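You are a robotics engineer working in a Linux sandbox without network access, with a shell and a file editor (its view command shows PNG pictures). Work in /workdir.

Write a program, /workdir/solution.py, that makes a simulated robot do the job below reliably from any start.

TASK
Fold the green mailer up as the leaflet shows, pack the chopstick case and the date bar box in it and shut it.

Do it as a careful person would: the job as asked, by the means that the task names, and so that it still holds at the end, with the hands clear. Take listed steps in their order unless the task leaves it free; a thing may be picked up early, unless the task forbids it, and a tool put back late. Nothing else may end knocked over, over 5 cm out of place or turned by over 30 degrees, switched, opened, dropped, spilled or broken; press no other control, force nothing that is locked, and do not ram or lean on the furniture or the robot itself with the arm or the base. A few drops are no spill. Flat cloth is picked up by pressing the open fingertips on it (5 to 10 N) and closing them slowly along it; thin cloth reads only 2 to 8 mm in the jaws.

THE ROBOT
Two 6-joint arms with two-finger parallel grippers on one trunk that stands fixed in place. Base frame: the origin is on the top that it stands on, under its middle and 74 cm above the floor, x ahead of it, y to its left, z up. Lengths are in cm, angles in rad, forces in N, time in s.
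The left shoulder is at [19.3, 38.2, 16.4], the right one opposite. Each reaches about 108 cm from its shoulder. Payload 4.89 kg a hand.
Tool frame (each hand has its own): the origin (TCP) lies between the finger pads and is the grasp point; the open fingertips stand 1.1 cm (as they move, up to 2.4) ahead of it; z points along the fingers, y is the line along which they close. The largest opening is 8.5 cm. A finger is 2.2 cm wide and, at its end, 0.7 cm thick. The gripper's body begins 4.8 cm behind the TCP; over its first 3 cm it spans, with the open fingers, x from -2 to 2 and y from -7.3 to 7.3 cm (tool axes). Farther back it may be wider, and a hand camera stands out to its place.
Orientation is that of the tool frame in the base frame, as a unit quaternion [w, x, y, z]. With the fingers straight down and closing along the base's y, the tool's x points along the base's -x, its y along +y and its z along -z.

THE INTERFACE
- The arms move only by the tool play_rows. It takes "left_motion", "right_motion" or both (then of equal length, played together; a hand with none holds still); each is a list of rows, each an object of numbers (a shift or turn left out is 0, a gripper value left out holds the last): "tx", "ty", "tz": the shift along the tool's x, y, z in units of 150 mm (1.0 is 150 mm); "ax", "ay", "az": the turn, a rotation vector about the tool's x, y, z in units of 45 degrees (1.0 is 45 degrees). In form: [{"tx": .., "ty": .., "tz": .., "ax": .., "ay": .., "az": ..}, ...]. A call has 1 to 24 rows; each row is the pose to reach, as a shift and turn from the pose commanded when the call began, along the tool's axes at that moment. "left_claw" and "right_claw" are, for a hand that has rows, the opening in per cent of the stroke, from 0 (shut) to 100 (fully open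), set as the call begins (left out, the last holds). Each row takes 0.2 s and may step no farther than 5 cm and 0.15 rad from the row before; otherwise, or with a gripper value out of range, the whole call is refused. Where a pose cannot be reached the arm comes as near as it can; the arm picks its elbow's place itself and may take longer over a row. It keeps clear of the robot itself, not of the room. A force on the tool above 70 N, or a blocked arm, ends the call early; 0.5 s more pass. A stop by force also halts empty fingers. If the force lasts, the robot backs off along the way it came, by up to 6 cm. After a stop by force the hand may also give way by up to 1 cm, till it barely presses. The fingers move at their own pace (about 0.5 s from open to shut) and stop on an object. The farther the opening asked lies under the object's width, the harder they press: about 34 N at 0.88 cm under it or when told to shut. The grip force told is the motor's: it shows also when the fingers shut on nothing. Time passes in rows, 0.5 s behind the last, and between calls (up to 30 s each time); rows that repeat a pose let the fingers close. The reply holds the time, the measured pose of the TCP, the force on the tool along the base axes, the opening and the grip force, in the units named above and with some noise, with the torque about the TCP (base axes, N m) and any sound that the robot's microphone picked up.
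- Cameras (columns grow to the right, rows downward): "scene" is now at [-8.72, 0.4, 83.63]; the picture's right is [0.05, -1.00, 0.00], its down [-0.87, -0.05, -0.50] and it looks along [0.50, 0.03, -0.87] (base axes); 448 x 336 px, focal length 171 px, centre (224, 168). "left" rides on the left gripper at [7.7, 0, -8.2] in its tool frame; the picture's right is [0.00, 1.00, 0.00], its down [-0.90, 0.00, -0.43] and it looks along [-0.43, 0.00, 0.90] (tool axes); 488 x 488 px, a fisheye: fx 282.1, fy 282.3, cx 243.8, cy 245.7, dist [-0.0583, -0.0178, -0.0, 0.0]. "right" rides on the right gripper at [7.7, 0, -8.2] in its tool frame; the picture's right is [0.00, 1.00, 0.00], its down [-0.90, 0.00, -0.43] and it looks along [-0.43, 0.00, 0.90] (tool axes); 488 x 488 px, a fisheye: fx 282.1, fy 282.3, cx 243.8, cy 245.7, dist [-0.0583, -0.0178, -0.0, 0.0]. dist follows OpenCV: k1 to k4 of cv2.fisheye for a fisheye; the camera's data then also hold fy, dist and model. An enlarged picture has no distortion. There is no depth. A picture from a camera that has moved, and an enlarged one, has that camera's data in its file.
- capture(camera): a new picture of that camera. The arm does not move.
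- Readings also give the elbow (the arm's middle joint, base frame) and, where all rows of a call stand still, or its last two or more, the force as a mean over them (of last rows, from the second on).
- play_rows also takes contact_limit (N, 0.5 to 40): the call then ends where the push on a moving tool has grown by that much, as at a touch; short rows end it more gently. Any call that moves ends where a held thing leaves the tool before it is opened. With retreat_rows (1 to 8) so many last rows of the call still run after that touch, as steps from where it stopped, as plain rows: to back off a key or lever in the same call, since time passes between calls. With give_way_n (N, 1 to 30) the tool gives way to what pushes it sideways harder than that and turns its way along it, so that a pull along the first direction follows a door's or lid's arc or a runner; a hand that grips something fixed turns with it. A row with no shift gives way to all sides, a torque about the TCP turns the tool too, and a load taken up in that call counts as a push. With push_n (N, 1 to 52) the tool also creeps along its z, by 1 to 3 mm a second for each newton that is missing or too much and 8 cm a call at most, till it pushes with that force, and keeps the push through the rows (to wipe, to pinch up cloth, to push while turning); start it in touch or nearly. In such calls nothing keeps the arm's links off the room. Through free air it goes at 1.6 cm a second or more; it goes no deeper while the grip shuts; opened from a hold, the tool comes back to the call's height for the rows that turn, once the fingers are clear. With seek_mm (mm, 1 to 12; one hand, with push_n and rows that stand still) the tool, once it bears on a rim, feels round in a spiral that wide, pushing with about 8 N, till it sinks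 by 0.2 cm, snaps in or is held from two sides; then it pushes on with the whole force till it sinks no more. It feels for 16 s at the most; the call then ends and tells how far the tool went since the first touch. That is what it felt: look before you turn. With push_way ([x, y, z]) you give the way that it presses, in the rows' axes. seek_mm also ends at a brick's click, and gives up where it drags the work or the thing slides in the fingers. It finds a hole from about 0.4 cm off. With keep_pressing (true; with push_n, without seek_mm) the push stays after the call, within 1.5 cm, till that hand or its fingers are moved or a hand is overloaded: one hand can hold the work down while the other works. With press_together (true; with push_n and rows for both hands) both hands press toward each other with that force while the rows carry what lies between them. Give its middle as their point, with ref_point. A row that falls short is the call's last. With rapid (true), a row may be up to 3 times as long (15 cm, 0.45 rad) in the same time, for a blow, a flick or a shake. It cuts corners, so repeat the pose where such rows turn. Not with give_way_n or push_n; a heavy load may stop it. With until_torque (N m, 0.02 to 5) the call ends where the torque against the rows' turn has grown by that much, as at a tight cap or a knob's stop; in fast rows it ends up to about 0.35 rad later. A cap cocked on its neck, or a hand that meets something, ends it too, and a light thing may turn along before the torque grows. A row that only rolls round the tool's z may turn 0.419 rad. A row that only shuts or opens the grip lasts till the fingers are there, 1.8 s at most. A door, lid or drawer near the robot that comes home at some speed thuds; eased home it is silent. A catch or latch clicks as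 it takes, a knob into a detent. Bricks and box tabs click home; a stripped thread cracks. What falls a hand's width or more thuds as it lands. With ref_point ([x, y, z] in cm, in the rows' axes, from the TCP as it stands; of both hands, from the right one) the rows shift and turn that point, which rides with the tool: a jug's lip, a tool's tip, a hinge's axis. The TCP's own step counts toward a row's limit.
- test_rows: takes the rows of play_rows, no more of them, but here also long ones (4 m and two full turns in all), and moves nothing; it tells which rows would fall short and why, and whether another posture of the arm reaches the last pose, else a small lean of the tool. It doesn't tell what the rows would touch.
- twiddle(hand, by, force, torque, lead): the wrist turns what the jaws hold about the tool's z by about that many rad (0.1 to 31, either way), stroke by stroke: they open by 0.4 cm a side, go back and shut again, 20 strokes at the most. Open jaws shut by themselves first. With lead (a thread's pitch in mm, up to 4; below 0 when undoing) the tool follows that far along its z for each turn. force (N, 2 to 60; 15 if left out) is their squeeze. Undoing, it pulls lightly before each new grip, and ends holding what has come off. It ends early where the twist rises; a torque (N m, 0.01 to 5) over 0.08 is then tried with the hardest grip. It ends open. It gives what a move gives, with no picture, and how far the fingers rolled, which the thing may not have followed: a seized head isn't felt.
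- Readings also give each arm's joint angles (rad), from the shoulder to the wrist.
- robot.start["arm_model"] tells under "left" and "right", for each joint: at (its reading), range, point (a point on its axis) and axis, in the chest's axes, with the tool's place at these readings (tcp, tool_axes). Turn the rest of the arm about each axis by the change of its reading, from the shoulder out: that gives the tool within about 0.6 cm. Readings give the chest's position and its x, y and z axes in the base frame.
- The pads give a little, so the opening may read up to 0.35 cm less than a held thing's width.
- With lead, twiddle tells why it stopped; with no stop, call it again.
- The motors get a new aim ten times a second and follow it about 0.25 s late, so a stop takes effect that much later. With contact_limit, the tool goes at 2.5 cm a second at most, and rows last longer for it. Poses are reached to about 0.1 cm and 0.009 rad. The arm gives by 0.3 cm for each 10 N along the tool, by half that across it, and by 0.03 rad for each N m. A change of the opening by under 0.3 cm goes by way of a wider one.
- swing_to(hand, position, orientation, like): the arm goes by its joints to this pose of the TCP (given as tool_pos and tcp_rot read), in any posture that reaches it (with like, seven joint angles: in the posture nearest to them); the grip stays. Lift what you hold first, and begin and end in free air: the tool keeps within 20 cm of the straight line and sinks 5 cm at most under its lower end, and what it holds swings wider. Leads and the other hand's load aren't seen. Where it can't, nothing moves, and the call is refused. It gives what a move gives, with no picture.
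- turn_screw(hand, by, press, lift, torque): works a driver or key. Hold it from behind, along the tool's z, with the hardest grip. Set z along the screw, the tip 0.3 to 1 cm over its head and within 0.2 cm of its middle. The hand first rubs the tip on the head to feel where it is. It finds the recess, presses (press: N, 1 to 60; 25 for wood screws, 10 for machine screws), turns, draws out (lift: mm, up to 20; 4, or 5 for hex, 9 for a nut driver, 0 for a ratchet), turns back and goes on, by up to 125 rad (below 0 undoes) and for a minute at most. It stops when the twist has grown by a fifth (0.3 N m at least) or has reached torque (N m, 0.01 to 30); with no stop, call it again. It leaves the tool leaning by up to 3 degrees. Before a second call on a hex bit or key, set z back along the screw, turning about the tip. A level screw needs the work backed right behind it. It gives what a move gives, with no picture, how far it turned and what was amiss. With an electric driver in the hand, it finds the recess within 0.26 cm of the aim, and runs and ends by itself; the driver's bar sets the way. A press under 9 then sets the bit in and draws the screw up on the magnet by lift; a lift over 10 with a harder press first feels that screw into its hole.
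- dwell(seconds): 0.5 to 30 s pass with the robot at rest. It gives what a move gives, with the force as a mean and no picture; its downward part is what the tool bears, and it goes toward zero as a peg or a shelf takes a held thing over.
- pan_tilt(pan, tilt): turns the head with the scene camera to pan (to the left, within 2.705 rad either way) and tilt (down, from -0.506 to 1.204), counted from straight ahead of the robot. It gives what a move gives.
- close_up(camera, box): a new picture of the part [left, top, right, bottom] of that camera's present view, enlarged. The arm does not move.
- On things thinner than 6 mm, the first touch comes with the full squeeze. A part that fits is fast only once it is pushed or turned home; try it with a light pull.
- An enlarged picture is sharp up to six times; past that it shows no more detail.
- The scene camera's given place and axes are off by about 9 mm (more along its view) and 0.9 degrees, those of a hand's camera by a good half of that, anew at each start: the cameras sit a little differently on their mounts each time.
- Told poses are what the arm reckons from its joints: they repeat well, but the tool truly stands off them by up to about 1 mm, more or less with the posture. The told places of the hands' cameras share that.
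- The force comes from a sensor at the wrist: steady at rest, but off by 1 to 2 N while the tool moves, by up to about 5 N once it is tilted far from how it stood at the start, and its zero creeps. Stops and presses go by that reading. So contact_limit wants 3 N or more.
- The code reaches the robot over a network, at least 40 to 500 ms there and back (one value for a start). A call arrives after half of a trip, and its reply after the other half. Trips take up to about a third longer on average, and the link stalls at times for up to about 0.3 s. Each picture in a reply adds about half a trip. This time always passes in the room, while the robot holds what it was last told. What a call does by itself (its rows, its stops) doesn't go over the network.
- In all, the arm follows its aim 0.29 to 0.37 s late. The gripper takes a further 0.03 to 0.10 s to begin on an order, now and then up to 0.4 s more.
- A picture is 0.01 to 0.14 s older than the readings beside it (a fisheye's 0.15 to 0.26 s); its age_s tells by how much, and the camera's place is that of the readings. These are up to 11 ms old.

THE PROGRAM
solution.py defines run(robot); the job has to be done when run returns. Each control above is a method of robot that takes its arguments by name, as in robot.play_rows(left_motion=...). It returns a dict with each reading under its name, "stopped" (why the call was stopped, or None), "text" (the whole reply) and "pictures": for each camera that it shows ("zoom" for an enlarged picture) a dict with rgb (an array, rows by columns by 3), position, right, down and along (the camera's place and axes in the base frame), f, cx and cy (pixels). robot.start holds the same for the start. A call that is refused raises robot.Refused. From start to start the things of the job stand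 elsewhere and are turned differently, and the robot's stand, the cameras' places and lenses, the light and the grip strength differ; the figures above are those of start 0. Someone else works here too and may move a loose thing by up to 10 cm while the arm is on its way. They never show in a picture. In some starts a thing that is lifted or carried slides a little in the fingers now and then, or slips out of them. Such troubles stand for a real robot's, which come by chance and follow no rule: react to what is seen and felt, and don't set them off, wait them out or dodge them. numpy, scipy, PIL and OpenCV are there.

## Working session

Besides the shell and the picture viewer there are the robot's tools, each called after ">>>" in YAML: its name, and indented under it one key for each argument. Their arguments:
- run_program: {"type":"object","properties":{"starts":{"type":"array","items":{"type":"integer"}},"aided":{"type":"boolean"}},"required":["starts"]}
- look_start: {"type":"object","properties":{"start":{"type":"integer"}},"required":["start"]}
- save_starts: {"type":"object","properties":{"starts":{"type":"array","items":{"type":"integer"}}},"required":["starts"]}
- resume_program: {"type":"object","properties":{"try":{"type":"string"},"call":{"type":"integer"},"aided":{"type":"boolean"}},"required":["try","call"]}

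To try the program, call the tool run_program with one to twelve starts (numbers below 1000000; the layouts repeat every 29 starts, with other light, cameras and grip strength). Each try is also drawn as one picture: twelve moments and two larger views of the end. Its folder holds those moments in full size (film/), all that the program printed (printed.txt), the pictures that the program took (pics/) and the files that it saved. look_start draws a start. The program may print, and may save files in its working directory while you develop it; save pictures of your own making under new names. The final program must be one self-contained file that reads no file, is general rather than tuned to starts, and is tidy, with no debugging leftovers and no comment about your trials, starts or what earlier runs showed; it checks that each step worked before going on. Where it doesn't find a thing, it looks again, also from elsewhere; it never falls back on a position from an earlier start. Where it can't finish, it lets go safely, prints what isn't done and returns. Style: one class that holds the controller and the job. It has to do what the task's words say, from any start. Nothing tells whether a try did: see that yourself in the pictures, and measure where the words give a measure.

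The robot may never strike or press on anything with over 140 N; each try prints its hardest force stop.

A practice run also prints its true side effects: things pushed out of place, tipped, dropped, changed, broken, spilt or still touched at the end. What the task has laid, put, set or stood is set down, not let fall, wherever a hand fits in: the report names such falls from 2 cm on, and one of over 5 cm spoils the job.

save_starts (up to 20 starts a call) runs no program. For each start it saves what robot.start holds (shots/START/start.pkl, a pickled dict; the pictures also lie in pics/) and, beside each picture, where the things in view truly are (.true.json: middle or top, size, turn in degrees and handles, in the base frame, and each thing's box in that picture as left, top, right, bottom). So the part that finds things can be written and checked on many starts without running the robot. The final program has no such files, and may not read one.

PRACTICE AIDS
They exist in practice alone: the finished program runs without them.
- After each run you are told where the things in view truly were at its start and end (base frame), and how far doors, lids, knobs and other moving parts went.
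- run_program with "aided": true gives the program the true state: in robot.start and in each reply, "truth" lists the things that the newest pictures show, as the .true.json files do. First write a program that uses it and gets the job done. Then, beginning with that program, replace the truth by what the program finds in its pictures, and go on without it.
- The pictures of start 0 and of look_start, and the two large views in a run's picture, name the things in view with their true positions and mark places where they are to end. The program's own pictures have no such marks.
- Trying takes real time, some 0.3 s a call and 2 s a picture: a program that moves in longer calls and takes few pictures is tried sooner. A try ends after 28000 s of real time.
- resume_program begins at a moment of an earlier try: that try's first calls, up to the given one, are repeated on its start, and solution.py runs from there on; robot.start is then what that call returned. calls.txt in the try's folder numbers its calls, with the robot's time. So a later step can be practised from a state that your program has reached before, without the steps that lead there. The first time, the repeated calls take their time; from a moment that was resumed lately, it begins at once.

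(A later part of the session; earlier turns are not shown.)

```bash
cd /workdir; cat dev/b_arms.py
```

```text
class Job:
    def __init__(self, robot):
        self.robot = robot
        self.reply = robot.start
        self.model = robot.start["arm_model"]
        self.chest = np.array(robot.start["chest position"], float)
        self.aim = {hand: self.pose(hand) for hand in HANDS}
        self.held = {}  # hand: what is in its jaws, their opening, and the height that it was taken at
        self.heard = ""
        self.mounts = {(camera, k): 0.0 for camera in ("scene", *HANDS) for k in range(6)}
        self.head = robot.start["pictures"]["scene"]
        self.mailer = make_mailer()
        self.folds = self.mailer.state
        self.bar = make_item("the date bar box", "yellow", 10.5, 4.6, 2.0)
        self.case = make_item("the chopstick case", "red", 14.0, 3.4, 1.9)
        self.far_edge = None
        self.bench = self.flap_bench = self.wing_bench = self.lid_bench = self.last_bench = None
        self.handle_camera = -U

    @staticmethod
    def must(done, what):
        if not done:
            raise Trouble(what)

    # ---- the arms

    def pose(self, hand):
        w, x, y, z = self.reply[hand + "_tcp_rot"]
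        return np.array(self.reply[hand + "_tool_pos"], float), Rotation.from_quat([x, y, z, w]).as_matrix()

    def opening(self, hand):
        return self.reply[hand + "_gripper_width"]

    def foot(self, hand):
        return np.array([*(self.chest + self.model[hand]["point"][0])[:2], 0.0])

    def forward(self, hand, joints):
        """The TCP's pose, and each joint's point and axis, at these joint angles."""
        arm = self.model[hand]
        R, t, points, ways = np.eye(3), self.chest, [], []
        for angle, at, point, axis in zip(joints, arm["at"], np.array(arm["point"]), np.array(arm["axis"])):
            points.append(R @ point + t)
            ways.append(R @ axis)
            turn = cv2.Rodrigues(axis * (angle - at))[0]
            R, t = R @ turn, t + R @ (point - turn @ point)
        return R @ arm["tcp"] + t, R @ np.array(arm["tool_axes"]).T, np.array(points), np.array(ways)

    def follow(self, hand, poses, joints=None):
        """The joint angles at each of these poses in turn."""
        joints = np.array(self.reply[hand + "_joint angles"] if joints is None else joints, float)
        track = []
        for goal, turned in poses:
            for _ in range(12):
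                p, R, points, ways = self.forward(hand, joints)
                miss = np.r_[goal - p, 30 * rotvec(turned @ R.T)]
                if np.linalg.norm(miss) < 0.05:
                    break
                J = np.hstack([np.cross(ways, p - points), 30 * ways]).T
                joints = joints + np.clip(J.T @ np.linalg.solve(J @ J.T + 0.3 * np.eye(6), miss), -0.4, 0.4)
            track.append(joints)
        return track

    def route(self, hand, stops, step=4.8):
        """Poses from the hand's aim through these stops, rolling the way that the wrist's range allows."""
        path, last, joints = [], self.aim[hand], None
        for stop in stops:
            options = []
            for long_way in (False, True):
                leg = line(last, stop, step, long_way=long_way)
                options.append((leg, self.follow(hand, leg, joints)[-1]))
                if abs(options[0][1][6]) < ROLL_RANGE + 0.05:
                    break
            leg, joints = min(options, key=lambda option: abs(option[1][6]))
            path, last = path + leg, stop
        return path

    def over(self, hand, stops, height):
        """Poses that go up to a height, round the arm's own foot, down to the first stop and on through the rest."""
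        ends = [(np.r_[p[:2], max(p[2], height)], R) for p, R in (self.aim[hand], stops[0])]
        rise = line(self.aim[hand], ends[0])
        across, foot = self.route(hand, ends)[len(rise):], self.foot(hand)
        radii = [np.linalg.norm((p - foot)[:2]) for p, _ in ends]
        for k, (p, R) in enumerate(across):
            out = (p - foot) * [1, 1, 0]
            least = min(np.interp(k + 1, [0, len(across)], radii), CLEAR_OF_FOOT)
            across[k] = p + unit(out) * max(least - np.linalg.norm(out), 0), R
        path = (rise if ends[0][0][2] > self.aim[hand][0][2] else []) + across
        for stop in stops:
            if np.linalg.norm(stop[0] - path[-1][0]) > 1e-6 or not np.allclose(stop[1], path[-1][1]):
                path += line(path[-1], stop)
        return path

    def rows(self, hand, poses):
        p0, R0 = self.aim[hand]
        keys = ("tx", "ty", "tz", "ax", "ay", "az")
        return [dict(zip(keys, map(float, np.r_[R0.T @ (p - p0) / 15, rotvec(R0.T @ R) / (np.pi / 4)]))) for p, R in poses]

    def take_reply(self, reply):
        self.reply = reply
        self.heard += str(reply.get("heard", ""))

    def note_load(self, hand, what, width):
        """Make sure that the shut jaws hold something this thick, and watch it from now on."""
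        self.must(abs(self.opening(hand) - width) < min(0.5 * width + 0.05, 0.45), what + " is not in the jaws")
        self.held[hand] = what, self.opening(hand), self.aim[hand][0][2]

    def check_loads(self):
        for hand, (what, width, _) in list(self.held.items()):
            if self.opening(hand) < width - min(width / 2, 0.45):
                del self.held[hand]
                raise Trouble(what + " has slipped out of the jaws")

    def play(self, paths, width=None, **options):
        """Play paths (hand: poses) together. False if a stop or the arm's reach ended them."""
        todo = {}
        for hand, path in paths.items():
            todo[hand] = [row for a, b in zip([self.aim[hand], *path], path) for row in line(a, b, 4.95, 0.148)]
        count = max(map(len, todo.values()))
        todo = {hand: path + path[-1:] * (count - len(path)) for hand, path in todo.items()}
        claws = {} if width is None else {hand + "_claw": float(np.clip(100 * width / STROKE, 0, 100)) for hand in paths}
        self.held = {hand: load for hand, load in self.held.items() if hand not in paths or (width or 0) < load[1]}
        while count:
            n = min(count, 20 if count > 24 else 24)
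            while any(np.linalg.norm(rotvec(self.aim[h][1].T @ R)) > 2.9 for h in todo for _, R in todo[h][:n]):
                n -= 1
            motions = {hand + "_motion": self.rows(hand, path[:n]) for hand, path in todo.items()}
            self.take_reply(self.robot.play_rows(**motions, **claws, **options))
            stopped, meant = self.reply["stopped"], dict(self.aim)
            short = [hand for hand in todo if any(key.startswith(hand + " hand out of reach") for key in self.reply)]
            #D self.note(stopped, short)
            for hand in HANDS:
                if stopped or hand in short:
                    self.aim[hand] = self.pose(hand)
                elif hand in todo:
                    self.aim[hand] = todo[hand][n - 1]
            self.check_loads()
            if stopped and "left the tool" in stopped:
                rest = {hand: [pose] for hand, pose in meant.items()}
                for hand, path in todo.items():
                    done = np.argmin([np.linalg.norm(p - self.aim[hand][0]) for p, _ in path[:n]])
                    rest[hand] = path[min(done + 1, count - 1):]
                return self.play(rest, **options)
            if stopped or short:
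                return False
            todo, count, claws = {hand: path[n:] for hand, path in todo.items()}, count - n, {}
        return True

    def go(self, hand, poses, width=None):
        self.must(self.play({hand: list(poses)}, width), "a move of the %s hand was cut short" % hand)

    def go_both(self, paths, width=None):
        self.must(self.play(paths, width), "a move of both hands was cut short")

    def grip(self, hand, width):
        self.go(hand, [self.aim[hand]] * 3, width)

    def pinch(self, hand, what, width=CARD):
        self.grip(hand, 0)
        self.note_load(hand, what, width)

    def reach(self, hand, pose, height=14.0, width=None, loose=False):
        """Go to a pose by way of a height, and make up for what the arm then stands off its aim.

        If the mailer lies loose, see from that height that it is still in its place.
        """
        if loose:
            self.go(hand, self.over(hand, [shifted(pose, UP * max(height - pose[0][2], 0))], height), width)
            self.glance()
        near = shifted(pose, UP * np.clip(min(height, 10.5) - pose[0][2], 0, None))
        self.go(hand, self.over(hand, [near], height) + line(near, pose, 1.3), width)
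        p, R = self.pose(hand)
        self.must(np.linalg.norm(p - pose[0]) < 0.8, "the %s hand has met something" % hand)
        if np.linalg.norm(p - pose[0]) > 0.12 or np.linalg.norm(rotvec(R.T @ pose[1])) > 0.012:
            self.aim[hand] = p, R
            self.go(hand, [pose])

    def let_go(self, hand, width=2.5, way=9.0):
        """Ease off, open the jaws and draw the fingers straight back."""
        pose = self.pose(hand)
        self.go(hand, [pose])
        self.go(hand, [shifted(pose, -pose[1][:, 2] * d) for d in (0, 0, 0.5, 1.5, 4, way)], width)

    def clear(self):
        """After a mishap: lower what is held, let go of it, and take both hands up and away."""
        loads, self.held = self.held, {}
        for hand, (_, _, height) in loads.items():
            p, R = self.pose(hand)
            self.play({hand: [(np.r_[p[:2], min(p[2], height)], R)]}, contact_limit=5)
        for hand in HANDS:
            pose = self.pose(hand)
            self.play({hand: [pose]})
            back = [shifted(pose, -pose[1][:, 2] * d * (pose[0][2] < 23)) for d in (0, 0, 1, 4, 7)]
            away = shifted(back[-1], 5 * U + 3 * V * np.sign(self.foot(hand)[1]) + UP * max(26 - back[-1][0][2], 0))
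            self.play({hand: back + [away]}, self.opening(hand) + 1.5)
        for hand in HANDS:
            self.play({hand: self.over(hand, [self.station(hand, (38, 22, 28), DOWN, V)], 28)}, 0)

    def wait(self, seconds):
        self.take_reply(self.robot.dwell(seconds=seconds))

    def within_reach(self, hand, path):
        """Whether the arm can follow these poses, clear of itself, the mailer and the wall behind."""
        card = points_of(self.mailer)
        card = card[card[:, 2] > 1.0]
        for (p, R), joints in zip(path, self.follow(hand, path)):
            links = self.forward(hand, joints)[2]
            if links[3, 0] < ELBOW_BACK or abs(links[:, 1]).max() > max(SIDE_ROOM, abs(p[1]) + 10) or abs(joints[6]) > ROLL_RANGE + 0.08:
                return False
            for centre, radius in (((0, 0, -1), 4.5), ((0, 0, -7), 7.5), ((7, 0, -9), 4.5), ((0, 0, -15), 6), ((0, 0, -24), 8)):
                if np.any(np.linalg.norm(card - p - R @ centre, axis=1) < radius):
                    return False
        picks = np.unique(np.linspace(0, len(path) - 1, 24).round().astype(int))
        text = self.robot.test_rows(**{hand + "_motion": self.rows(hand, [path[k] for k in picks])})["text"]
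        return "fall short" not in text

    # ---- the mailer's frame

    @property
    def frame(self):
        return frame_of(self.folds)

    def at(self, point):
        return np.array([self.folds["x"], self.folds["y"], 0.0]) + self.frame @ np.asarray(point, float)

    def local(self, points):
        return (points - self.at((0, 0, 0))) @ self.frame

    def tool(self, point, R, part=SHUT_TIP):
        """The TCP's pose that puts this part of the tool on a point, all in the mailer's frame."""
        R = self.frame @ R
        return self.at(point) - R @ np.asarray(part, float), R * [1, self.folds["flip"], 1]

    def push(self, hand):
        return self.frame.T @ self.reply[hand + "_contact_force"]

    def hand(self, side):
        """The hand that works on this side of the mailer when it is on the bench."""
        return HANDS[int(side * self.folds["flip"] < 0)]

    @staticmethod
    def station(hand, point, fingers, camera):
        """A pose of the left hand in the base frame, or its mirror image for the right hand."""
        mirror = np.array([1, 1 if hand == "left" else -1, 1.0])
        return point * mirror, axes(fingers * mirror, camera * mirror)

    def spread(self, point, fingers, camera):
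        self.go_both({hand: self.over(hand, [self.station(hand, point, fingers, camera)], point[2]) for hand in HANDS}, 0)

    def park(self, *sides):
        """Take hands to where they are out of the way and their cameras see the mailer."""
        for hand in map(self.hand, sides):
            if hand in self.held:
                self.let_go(hand, 3.5)
            pose = shifted(self.station(hand, (self.bench[0] + 8, 18, 19), DOWN, V), V * np.clip(self.folds["y"], -12, 12))
            if np.linalg.norm(pose[0] - self.aim[hand][0]) > 1.5:
                self.go(hand, self.over(hand, [pose], 14), 0)

    # ---- seeing

    def snap(self, camera):
        reply = self.robot.capture(camera=camera)
        #D self.got(reply)
        return self.as_view(reply["pictures"][camera], camera)

    @staticmethod
    def as_view(picture, camera):
        return {**picture, "position": np.array(picture["position"], float), "camera": camera}

    def zoom(self, thing, margin=7):
        """An enlarged picture of a thing from the head."""
        points = np.vstack([points_of(thing) + [margin * a, margin * b, 0] for a in (1, -1) for b in (1, -1)])
        pixels = project(self.head, points, self.mounts)
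        size = np.array(self.head["rgb"].shape[1::-1])
        box = np.r_[np.clip(pixels.min(0), 0, size - 40), np.clip(pixels.max(0), 40, size)]
        reply = self.robot.close_up(camera="scene", box=[int(value) for value in box])
        #D self.got(reply)
        return self.as_view(reply["pictures"]["zoom"], "scene")

    def search(self, thing, views, xs, ys, yaws):
        """Put a thing where it best covers its colour; how much of it the pictures show there, added up."""
        marks = {name: 0.8 * rim + 0.2 * rim.mean(0) for name, rim in thing.rims.items()}
        body = np.hstack(plates(thing, {**thing.state, **dict.fromkeys(PLACE, 0)}, marks))[1]
        body = body[::max(len(body) // 130, 1)]
        places = np.stack(np.meshgrid(xs, ys, [0.0]), -1).reshape(-1, 1, 3)
        evidence, best = [np.subtract(*shades(view, thing.colour)) for view in views], -np.inf
        for yaw in yaws:
            points = places + body @ spin(UP, yaw).T
            scores = sum(pick(image, project(view, points, self.mounts)).mean(1).clip(0) for image, view in zip(evidence, views))
            if scores.max() > best:
                best = scores.max()
                thing.state.update(zip(PLACE, (*places[scores.argmax(), 0, :2], yaw)))
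        return best

    def fit(self, thing, views, doubt, reaches=(12, 6, 3), which_picture=min):
        """Fit a thing's outline to pictures; doubt gives each free figure's spread.

        Gives the share of the visible outline that agrees, in the worst picture or in the best.
        """
        state = {**thing.state, **self.mounts}
        prior, spread = np.array([state[key] for key in doubt]), np.array(list(doubt.values()), float)
        guess = np.zeros(len(doubt))

        def figures(z):
            return {**state, **dict(zip(doubt, prior + z * spread))}

        def misses(z):
            now = figures(z)
            points = np.hstack(plates(thing, now)).reshape(-1, 3)
            off = np.concatenate([((project(view, points[which], now) - spots) * normals).sum(1)
                                  for view, which, spots, normals in seen])
            return np.r_[np.sign(off) * np.sqrt(np.log1p((4 * off / reach) ** 2)), z]
        for reach in reaches:
            now, seen, counts = figures(guess), [], []
            for view in views:
                which, spots, normals = outline_marks(view, plates(thing, now), now)
                found, spots, denied = find_edges(view, thing.colour, spots, normals, reach)
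                seen.append((view, which[found], spots[found], normals[found]))
                counts.append((found.sum(), denied.sum()))
            guess = least_squares(misses, guess, max_nfev=8).x
        now = figures(guess)
        for known in (thing.state, self.mounts):
            known.update({key: now[key] for key in known})
        #D self.counts = [(int(a), int(b)) for a, b in counts]
        return which_picture([found / (found + denied) for found, denied in counts if found + denied > 14], default=0.0)

    def measure(self, views, crease, angles):
        """Keep the angle believed of a crease unless another one explains the pictures clearly better."""
        def cover(angle):
            faces, area = plates(self.mailer, {**self.folds, crease: angle}), 0.0
            for view in views:
                mask = silhouette(view, [project(view, face, self.mounts) for face in faces])
                pixel = np.linalg.norm(self.at((0, 0, 4)) - view["position"]) / view["f"]
                area += (mask * np.subtract(*shades(view, "green"))).sum() * pixel ** 2
            return area
        believed = self.folds[crease]
        self.folds[crease] = max([believed, *angles], key=lambda angle: cover(angle) - 0.06 * abs(angle - believed))

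    def glance(self):
        """Make sure that the mailer lies where it is believed to."""
        believed = dict(self.folds)
        agreed = self.fit(self.mailer, [self.zoom(self.mailer, 12)], {"x": 1.0, "y": 1.0, "yaw": 3.0}, (8, 4))
        moved = np.hypot(self.folds["x"] - believed["x"], self.folds["y"] - believed["y"])
        #D self.glanced(agreed, moved)
        self.folds.update(believed)
        self.must(agreed > 0.6 and moved < 1.5, "the mailer has moved")

    def look(self, *creases, hands=HANDS):
        """Find the mailer again, and the angles of these creases. Gives how far it lay from where it was believed."""
        before, believed = points_of(self.mailer), dict(self.folds)
        views = [self.zoom(self.mailer, 12), *map(self.snap, hands)]
        doubt = {"x": 1.0, "y": 1.0, "yaw": 3.0, **{name: 4.0 for name in self.mailer.panels if self.folds[name] > 5}}
        results = []
        for lost in (False, True):
            if lost:
                self.folds.update(believed)
                self.search(self.mailer, views, believed["x"] + sweep(-13, 13, 1), believed["y"] + sweep(-13, 13, 1),
                            believed["yaw"] + sweep(-48, 48, 4))
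            self.fit(self.mailer, views, doubt, (12, 6))
            for crease in creases:
                self.measure(views, crease, range(0, 131, 10))
            agreed = self.fit(self.mailer, views, {**doubt, **dict.fromkeys(creases, 8.0)}, (8, 4, 3))
            results.append((agreed, dict(self.folds)))
            if agreed > 0.8:
                break
        agreed, folds = max(results, key=lambda result: result[0])
        self.folds.update(believed)
        self.folds.update({key: folds[key] for key in (*PLACE, *creases)})
        #D self.looked(views, believed, creases, agreed, lost)
        self.must(agreed > 0.45, "the mailer is not as it should be")
        base = len(self.mailer.rims["base"])
        return np.linalg.norm(points_of(self.mailer) - before, axis=1)[:base].max()
```

```bash
cd /workdir; sed -n 1,380p dev/c_job.py
```

```text
    def survey(self):
        """Find the flat blank, and by it how the three cameras sit on their mounts."""
        self.spread((42, 30, 26), DOWN, V)
        self.take_reply(self.robot.pan_tilt(pan=0.0, tilt=1.15))
        for _ in range(3):
            self.mounts, views = dict.fromkeys(self.mounts, 0.0), []
            for point, camera in (((26, 14, 22), U), ((32, 13, 22), -U), ((30, 12, 22), V)):
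                self.spread(point, DOWN, camera)
                views += map(self.snap, HANDS)
            self.head = self.snap("scene")
            self.search(self.mailer, [self.head], sweep(2, 44, 2), sweep(-40, 40, 2), range(-90, 270, 6))
            views.append(self.zoom(self.mailer, 4))
            self.fit(self.mailer, views[-1:], {"x": 3, "y": 3, "yaw": 6})
            doubt = {"x": 3, "y": 3, "yaw": 4, **{key: 0.8 if key[0] == "scene" else 0.4 for key in self.mounts}}
            agreed = self.fit(self.mailer, views, doubt, (28, 14, 8, 4, 3))
            #D self.looked(views, self.folds, (), agreed, False)
            if agreed > 0.75:
                return self.choose_benches()
        raise Trouble("the flat mailer was not found")

    def choose_benches(self):
        """Places ahead of the mast where both arms reach all round the mailer, its lid toward the robot."""
        self.far_edge = points_of(self.mailer)[:, 0].max()  # the table is free up to here
        if sin(self.folds["yaw"]) > 0:
            xs = np.clip(self.far_edge - np.array([9, 4.5, 4.5, 8.5, 8.5]), [30, 32, 32, 30.5, 30.5], [34, 36, 36, 36, 36])
        else:  # the lid points away, and the leaflet stands beyond it, so the hands have less room ahead
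            xs = 28.5, 22, 31, 17.5, 28.5
            self.folds["flip"] = np.sign(self.folds["y"])
        self.bench, self.flap_bench, self.wing_bench, self.lid_bench, self.last_bench = ((x, 0.0, 90.0) for x in xs)

    def find(self, item):
        """Look for an item from over each arm's foot, and then from elsewhere."""
        for point, fingers in LOOKOUTS:
            self.spread(point, fingers, -U)
            views = [self.snap(camera) for camera in ("scene", *HANDS)]
            item.state["z"] = 0.0
            self.search(item, views, sweep(-8, 52, 1.2), sweep(-74, 74, 1.2), range(0, 180, 12))
            agreed = self.fit(item, views, {"x": 2, "y": 2, "yaw": 10}, (8, 4, 3), max)
            #D self.found(item, views, 'find %.2f' % agreed)
            if agreed > 0.65:
                return
        raise Trouble(item.name + " was not found")

    # ---- taking and laying the items

    def lie(self, item):
        """The hand on an item's side, the item's middle, and its ways lengthwise and across, both away from the arm's foot."""
        hand, centre = HANDS[int(item.state["y"] < 0)], np.array([item.state["x"], item.state["y"], 0.0])
        outward = unit(centre - self.foot(hand))
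        along, across = spin(UP, item.state["yaw"]).T[:2]
        return hand, centre, along * np.sign(along @ (outward + 0.5 * U)), across * np.sign(across @ outward)

    def room(self, item, centre, along):
        """How far an item that lay there would be from the other things."""
        others = np.vstack([points_of(thing) for thing in (self.mailer, self.bar, self.case) if thing is not item]) - centre
        return np.maximum(abs(others @ along) - item.length / 2, abs(others @ np.cross(UP, along)) - item.width / 2).min()

    def grasp(self, item, way, lean, shift):
        """The TCP's pose that takes an item by its sides, the wrist leaning toward one end."""
        _, centre, along, _ = self.lie(item)
        along = along * np.sign(along @ way)
        back = along * sin(lean) + UP * cos(lean)
        point = centre + along * shift * (item.length / 2 - 3.2) + UP * (0.3 + 1.1 * sin(lean))
        return point + back * tip(item.width)[2], axes(-back, -along)

    @staticmethod
    def approach(pose):
        """Stops that lead down to a pose from the open room ahead of the mast and the arms' feet."""
        return [shifted(pose, UP * 5 + U * max(28 - pose[0][0], 0)), shifted(pose, UP * 3.4), pose]

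    def plan(self, item):
        """The gentlest way to take an item that the arm can reach, as (way, lean, shift), or None."""
        hand, centre, along, _ = self.lie(item)
        self.grip(hand, item.width + 2.4)
        for lean, shift in ((PACK_LEAN, 0), (25, 1), (12, 1), (40, 1), (50, 1)):
            for way in (along, -along):
                pose = self.grasp(item, way, lean, shift)
                nearer = shifted(pose, 0.8 * unit(self.foot(hand) - centre))
                if way[0] * sin(lean) > -0.22 and self.within_reach(hand, self.over(hand, self.approach(pose), 14) + [nearer]):
                    #D print('  plan', item.colour, hand, way[:2], lean, shift)
                    return way, lean, shift
        return None

    def shove(self, item):
        """Push an item along, or rake it outward, where it lies too near the arm's foot to be taken."""
        hand, centre, along, across = self.lie(item)
        R = axes(DOWN - 0.84 * across - 0.36 * along * np.sign(along[0]), -across)
        options = [(across * 10, across * (item.width / 2 + 2.5) - along * end * (item.length / 2 - 2.2)) for end in (0, 1, -1)]
        options += [(along * d, along * np.sign(d) * (item.length / 2 + 1.9) + 0.4 * across) for d in (14, 11, 8, -8, -11, -14)]

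        def merit(option):
            end = centre + option[0]
            return 10 * min(self.room(item, end, along), 0.5) + end[0] + np.linalg.norm(end - self.foot(hand)) - 5 * max(abs(end[1]) - 50, 0)
        self.grip(hand, 0)
        for shift, behind in sorted(options, key=merit, reverse=True):
            start = centre - behind + UP * 1.3 - R @ SHUT_TIP, R
            lead, push = self.over(hand, self.approach(start)[:2], 14), line(start, shifted(start, shift + unit(shift)), 1.2)
            if shift[0] > -4 and self.within_reach(hand, lead + [start] + push):
                #D print('  shove', item.colour, shift[:2], behind[:2])
                self.go(hand, lead)
                if self.play({hand: [start]}, contact_limit=6):
                    self.play({hand: push}, contact_limit=15)
                self.go(hand, self.approach(shifted(self.aim[hand], -0.8 * unit(shift)))[::-1])
                return
        raise Trouble(item.name + " is out of reach")

    def take(self, item, style):
        """Take an item after a last look from close by. False if it no longer lies where it was found."""
        hand = self.lie(item)[0]
        stops = self.approach(self.grasp(item, *style))
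        self.go(hand, self.over(hand, stops[:2], 14), item.width + 2.4)
        view = self.snap(hand)
        agreed = self.fit(item, [view], {"x": 1, "y": 1, "yaw": 6}, (30, 14, 6))
        #D self.found(item, [view], 'hover %.2f' % agreed)
        pose = self.grasp(item, *style)
        taken = agreed > 0.6 and np.linalg.norm(pose[0] - stops[2][0]) < 2
        taken = taken and self.play({hand: [shifted(pose, UP * 3.2)]}) and self.play({hand: [pose]}, contact_limit=10)
        if taken:
            self.grip(hand, item.width - 0.8)
            self.note_load(hand, item.name, item.width)
        self.go(hand, [shifted(self.aim[hand], UP * 0.8)] + stops[1::-1])
        return taken

    def set_down(self, hand, pose):
        """Lower what is held till it stands, at a pose or before it."""
        if not self.play({hand: [shifted(pose, UP * h) for h in (2, 1.2, 0.6, 0.1)]}, contact_limit=6):
            #D self.f(hand, 'touched')
            self.go(hand, [shifted(self.aim[hand], UP * 0.15)])

    def move_aside(self, item, style):
        """Lay an item lengthwise ahead of its arm's foot, clear of the mailer and easy to take."""
        hand = self.lie(item)[0]
        if not self.take(item, style):
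            return
        spots = [np.array([x, y * np.sign(item.state["y"]), 0.0]) for x, y in ((29, 35), (29, 40), (29, 46), (23, 26))]
        spot = max(spots, key=lambda spot: min(self.room(item, spot, U), 3.5))
        item.state.update(x=spot[0], y=spot[1], yaw=0.0)
        pose = self.grasp(item, U, *style[1:])
        self.go(hand, self.over(hand, [shifted(pose, UP * 2.5)], pose[0][2] + 3.4))
        self.set_down(hand, pose)
        self.go(hand, [self.aim[hand]] * 2 + [shifted(pose, UP * 5)], item.width + 2)

    def ready(self, item, clear_bench=False):
        """Find an item, and move it first if it can't be taken as packing needs. Gives the way to take it."""
        for _ in range(7):
            self.find(item)
            x, y, _ = points_of(item).T
            in_the_way = clear_bench and np.any((abs(y) < 22) | (abs(y) < 30) & (x > 18))
            style = self.plan(item)
            if style is None:
                self.shove(item)
            elif style[1:] != (PACK_LEAN, 0) or in_the_way:
                self.move_aside(item, style)
            else:
                return style
        raise Trouble(item.name + " could not be taken")

    def clear_bench(self):
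        for item in (self.bar, self.case):
            self.ready(item, True)

    def lies_inside(self, item):
        """Look down into the mailer for an item."""
        hand, side = self.hand(item.side), item.side
        self.reach(hand, self.tool((6 * side, -2.5, 10), leaning(PACK_LEAN * side, 0, -side * U)), 12, STROKE)
        view, (x, y, _) = self.snap(hand), self.at((0, 0, 0))
        item.state["z"] = CARD
        shown = self.search(item, [view], x + sweep(-7, 7, 0.7), y + sweep(-7, 7, 0.7), range(0, 180, 6))
        self.fit(item, [view], {"x": 1, "y": 1, "yaw": 5}, (10, 5, 3))
        #D self.found(item, [view], 'inside %.2f' % shown)
        u, v, _ = abs(self.local(points_of(item))).max(0)
        return shown > 0.4 and u < HALF_U and v < HALF_V + 0.7

    def pack(self, item, v, bank):
        """Lay an item lengthwise on the mailer's floor, unless it has fallen in already."""
        if item.side and self.lies_inside(item):
            return
        self.settle(self.bench)
        self.must(any(self.take(item, self.ready(item)) for _ in range(4)), item.name + " could not be taken")
        hand = self.lie(item)[0]
        side = item.side = 1 if hand == self.hand(1) else -1
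        R = spin(U, -bank) @ leaning(PACK_LEAN * side, 0, -side * U)

        def at(u, v, z):
            return self.tool((u * side, v, z), R, tip(item.width))
        beside = at(20, -4, 4)
        self.reach(hand, shifted(beside, U * max(34 - beside[0][0], 0)), 4.5)
        self.glance()
        self.go(hand, [at(20, -4, 10.5), at(4, -4, 10.5), at(0, -1.8, 10), at(0, -1.6, 6), at(0, v, 4)])
        self.set_down(hand, at(0, v, CARD + 0.25 + 1.1 * sin(PACK_LEAN) + item.width / 2 * sin(bank)))
        self.go(hand, [self.aim[hand]] * 3 + [at(0, v, 3.4), at(0, -1.6, 6), at(0, -2.5, 10)], item.width + 0.5)
        self.must(self.lies_inside(item), item.name + " is not in the mailer")

    def pack_bar(self):
        """Pack the bar box and slide it toward the back wall, which leaves room for the case."""
        self.pack(self.bar, -0.5, 0)
        hand, R = self.hand(self.bar.side), leaning(PACK_LEAN * self.bar.side, 0, -V)
        outline = self.local(points_of(self.bar))
        start, end = outline[:, 1].min() - 0.6, HALF_V - 0.8 - self.bar.width

        def at(v, z):
            return self.tool((outline[:, 0].mean(), v - 1.1, z), R)
        if -3.9 < start < end - 1.5:
            self.reach(hand, at(-4.9, 10), 10, 0)
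            self.go(hand, [at(start, 8), at(start, 3.2)])
            if self.play({hand: [at(start, 1.2)]}, contact_limit=6):
                self.go(hand, [at(v, 1.2) for v in np.linspace(start, end, 6)] + [at(end - 1, 1.4)])
            self.go(hand, [at(-2, 4), at(-4, 10)])

    # ---- bringing the mailer to the bench

    def hold_down(self, hand, u, v, camera, width, force=26.0, lean=0.0):
        """Pin the mailer to the table with the open fingertips; the wrist may lean toward the camera's side."""
        def at(z):
            return self.tool((u, v, CARD + z + 1.1 * sin(lean)), axes(DOWN * cos(lean) - camera * sin(lean), camera), tip(width))
        self.reach(hand, at(0.6), 14, width, loose=not self.held)
        idle = self.push(hand)[2]
        self.go(hand, self.route(hand, [at(-0.04 * force)], 0.28))
        self.must(self.push(hand)[2] - idle > 0.6 * force, "nothing is under the holding fingers")

    def pry(self, hand, crease, out, length, force, height=14.0):
        """Lift a flat panel by the friction of the shut fingers on its edge."""
        R = axes(DOWN, out)
        roll = self.follow(hand, line(self.aim[hand], self.tool(crease + out * (length + 2), R)))[-1][6]
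        twist = np.degrees(np.clip(roll, 0.05 - ROLL_RANGE, ROLL_RANGE - 0.05) - roll)
        R, half = R @ spin(UP, twist * self.folds["flip"]), 1.1 * cos(twist) + 0.7 * abs(sin(twist))

        def at(r, z):
            return self.tool(crease + out * (r + half) + UP * z, R)
        self.reach(hand, at(length + 0.8, 0.5), height, 0)
        idle, r = self.push(hand) @ out, length - 0.1
        self.go(hand, [at(length + d, z) for d, z in ((0.75, 0.25), (0.6, 0.05), (0.4, -0.05), (0.15, -0.05), (-0.1, -0.05))])
        for _ in range(6):
            missing = force - (self.push(hand) @ out - idle)
            if abs(missing) < 0.15 * force:
                break
            r -= GIVE * missing
            self.go(hand, [at(r, -0.05)])
        self.must(abs(missing) < 0.3 * force, "the panel's edge was not felt")
        off = r + GIVE * (force - missing) - length
        self.folds.update(zip("xy", self.at(out * off)))
        r -= off
        self.go(hand, [at(r * cos(a), r * sin(a) - 0.03) for a in (2, 5, 9, 14, 20, 27, 35, 43, 51, 60)])
        #D self.f(hand, 'pried off %.2f twist %.0f' % (off, twist))
        self.go(hand, [at((length + 0.6) * cos(60), (length + 0.6) * sin(60)), at(length + 0.7, length * sin(60))])

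    def slide(self, place, hold):
        """Slide the mailer to a place, no part of it beyond the free table; hold gives the poses of the hands on it."""
        start = np.array([self.folds[key] for key in PLACE])
        way = np.array(place) - start
        way[2] = wrap(way[2])
        paths = []
        for share in sweep(0, 1, 1 / max(np.hypot(*way[:2]) / 1.2, abs(way[2]) / 2.3, 1)):
            self.folds.update(zip(PLACE, start + way * share))
            if abs(way[2]) > 60:
                self.folds["x"] -= max(points_of(self.mailer)[:, 0].max() - self.far_edge, 0)
            paths.append(hold())
        self.go_both({hand: [poses[hand] for poses in paths] for hand in paths[0]})

    def haul(self, places, point, lean=0.0):
        """Take the mailer between the shut fingers, one hand's at a point and the other's opposite, and slide it."""
        hands = {side: HANDS[int(side * self.frame[1, 0] < 0)] for side in (1, -1)}

        def fingers(gap=0.0, height=0.0):
            return {hand: self.tool(np.add(point, (gap, 0, height)) * [side, 1, 1], leaning(side * lean, 0, side * U))
                    for side, hand in hands.items()}

        def both(*stops):
            self.go_both({hand: [fingers(*stop)[hand] for stop in stops] for hand in HANDS})
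        for hand, pose in fingers(2, 0.6).items():
            self.reach(hand, pose, 14 + lean / 4, 0, loose=True)
        both((1.8, 0.25), (1.4, 0.05), (0.9, 0), (0.4, 0), (0, 0))
        for place in places:
            self.slide(place, fingers)
        both((1, 0), (1.5, 1), (1.5 + lean / 4, 10))
        self.park(1, -1)
        self.look()

    def turn_round(self):
        """Swing the flat blank's front wall out from under the mast: by the flap, then by the notches behind the back ears."""
        flip = self.folds["flip"]
        self.haul([(self.folds["x"] - 1, 4 * flip, self.folds["yaw"])], (9.65, 26.6, -0.05))
        self.haul([(19, -3 * flip, 90 - 100 * flip)], (12.8, 13.8, -0.05))

    def handle(self, slope=0.0):
        """The pinch on the upright front wall, with the base sloping up from the back crease."""
        point = -4, HALF_V * (1 - 2 * cos(slope)), 4 + 2 * HALF_V * sin(slope)
        return {self.hand(-1): self.tool(point, axes(DOWN, self.handle_camera))}

    def tilt(self, slopes):
        hand = self.hand(-1)
        self.go(hand, [self.handle(slope)[hand] for slope in slopes])

    def fetch(self, place):
        """Pinch the front wall, lifting it first if it is down, and draw the mailer to a place by it."""
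        holder, hand = self.hand(1), self.hand(-1)
        self.handle_camera = U if self.frame[0, 0] > 0.85 else -U  # away from the mast

        def pad(angle, gap=0.0):
            point = -4, -HALF_V - WALL * cos(angle) - 0.15 * sin(angle) - gap + 2.5, min(WALL * sin(angle) - 1.1, 4.0)
            return self.tool(point, axes(DOWN, self.handle_camera), tip(5))
        if self.folds["front"] < 70:
            lean = self.folds["flip"] * (0.4 * wrap(self.folds["yaw"] - 90) - 0.6 * self.folds["y"]) + 3  # keeps the wrists apart
            self.hold_down(holder, 3.5, 2.2 if self.folds["back"] < 20 else 0, U, 6, lean=np.clip(lean, 0, 22))
            self.must(self.look(hands=[hand]) < 0.8, "the mailer has moved")
            if self.folds["front"] < 10:
                self.pry(hand, np.array([2.5, -HALF_V, 0]), -V, WALL, 12)
            start = max(self.folds["front"] - 15, 20)
            self.folds["front"] = max(self.folds["front"], 45)
            self.reach(hand, pad(start, 0.6), 9, 5)
            self.go(hand, [pad(angle) for angle in sweep(start, 70, 8)])
        else:
            self.reach(hand, self.handle()[hand], 14, 5, loose=True)
        self.tilt([0])
        self.pinch(hand, "the front wall")
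        if self.folds["front"] < 70:
            self.go(holder, [shifted(self.aim[holder], UP * 4), shifted(self.aim[holder], UP * 12 + self.frame @ U * 4)])
        self.reach(holder, self.station(holder, (42, max(self.folds["y"] * self.folds["flip"], 0) + 22, 19), DOWN, V))
        self.slide(place, lambda: self.handle(1.5))
        self.tilt([0])

    def settle(self, place):
        """Bring the mailer to a place if it lies off it."""
        if np.hypot(self.folds["x"] - place[0], self.folds["y"] - place[1]) < 2 and abs(wrap(self.folds["yaw"] - place[2])) < 7:
            return
        if self.folds["lid"] > 20:
            self.haul([place], (11.2, 0, 2.5), 25)
        else:
            self.fetch(place)
            self.let_go(self.hand(-1), 4)
            self.park(-1, 1)
            self.look("back", "front")

    # ---- front and back walls

    def break_back(self):
        """Break the back crease by tipping the base up on the pinned back wall."""
        hand = self.hand(1)
        self.hold_down(hand, 5.5, 10.4, V, 6)
        self.tilt(np.linspace(0, 76, 17))
        self.folds["back"] = 30
        self.wait(3)
        self.tilt(np.linspace(76, 30, 8))
        self.go(hand, [shifted(self.aim[hand], UP * 13)])

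    def fold_back(self):
        """Get a finger behind a wing, and fold lid and base up toward each other."""
        hand, R = self.hand(1), leaning(0, 25, U)
        front = R[:, 1] * np.sign(-R[1, 1])

        def behind(angle, gap=0.0):
            point = np.array([12.6, HALF_V + 16 * cos(angle) + 0.15 * sin(angle), 0.15 + 16 * sin(angle)])
            return self.tool(point - front * (0.75 + gap), R)
        self.slide((self.bench[0] + 8.5, *self.bench[1:]), lambda: self.handle(30))
        self.reach(hand, behind(16, 3.2), 20, 0)
        self.tilt(np.linspace(30, 0, 8))
        self.go(hand, [behind(16, gap) for gap in (2, 1, 0)])
        lid = np.linspace(16, 90, 18)
        base = [self.handle(slope)[self.hand(-1)] for slope in np.interp(lid, [16, 30, 45, 65, 90], [0, 10, 25, 38, 45])]
        self.go_both({hand: [behind(angle) for angle in lid], self.hand(-1): base})
        self.folds["back"] = 63
        self.wait(6)
        self.tilt(np.linspace(45, 1.5, 8))
        self.go(hand, [behind(angle) for angle in np.linspace(90, 52, 6)])
        out = shifted(self.aim[hand], self.frame @ U * 3)
        self.go(hand, [out, (out[0] + self.frame @ (U * 3 - V), self.tool((0, 0, 0), leaning(0, 8, U))[1])])
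        self.park(1)
        self.slide(self.bench, lambda: self.handle(1.5))
        self.tilt([0])

    def against(self, crease, out, length, angle, camera=1):
        """The shut fingers, upright, against a panel that stands at this angle."""
        if angle <= 90:
            r, z = length * cos(angle), length * sin(angle) - 1
        else:
            r, z = (length - 1) * cos(angle), 0.15 + (length - 1) * sin(angle) - 0.3 * cos(angle)
        return self.tool(crease + out * (r + 0.15 * sin(angle) + 1.1) + UP * z, axes(DOWN, out * camera))

    def fold_front(self):
        """Fold the front wall well past upright, so that it stays up."""
```

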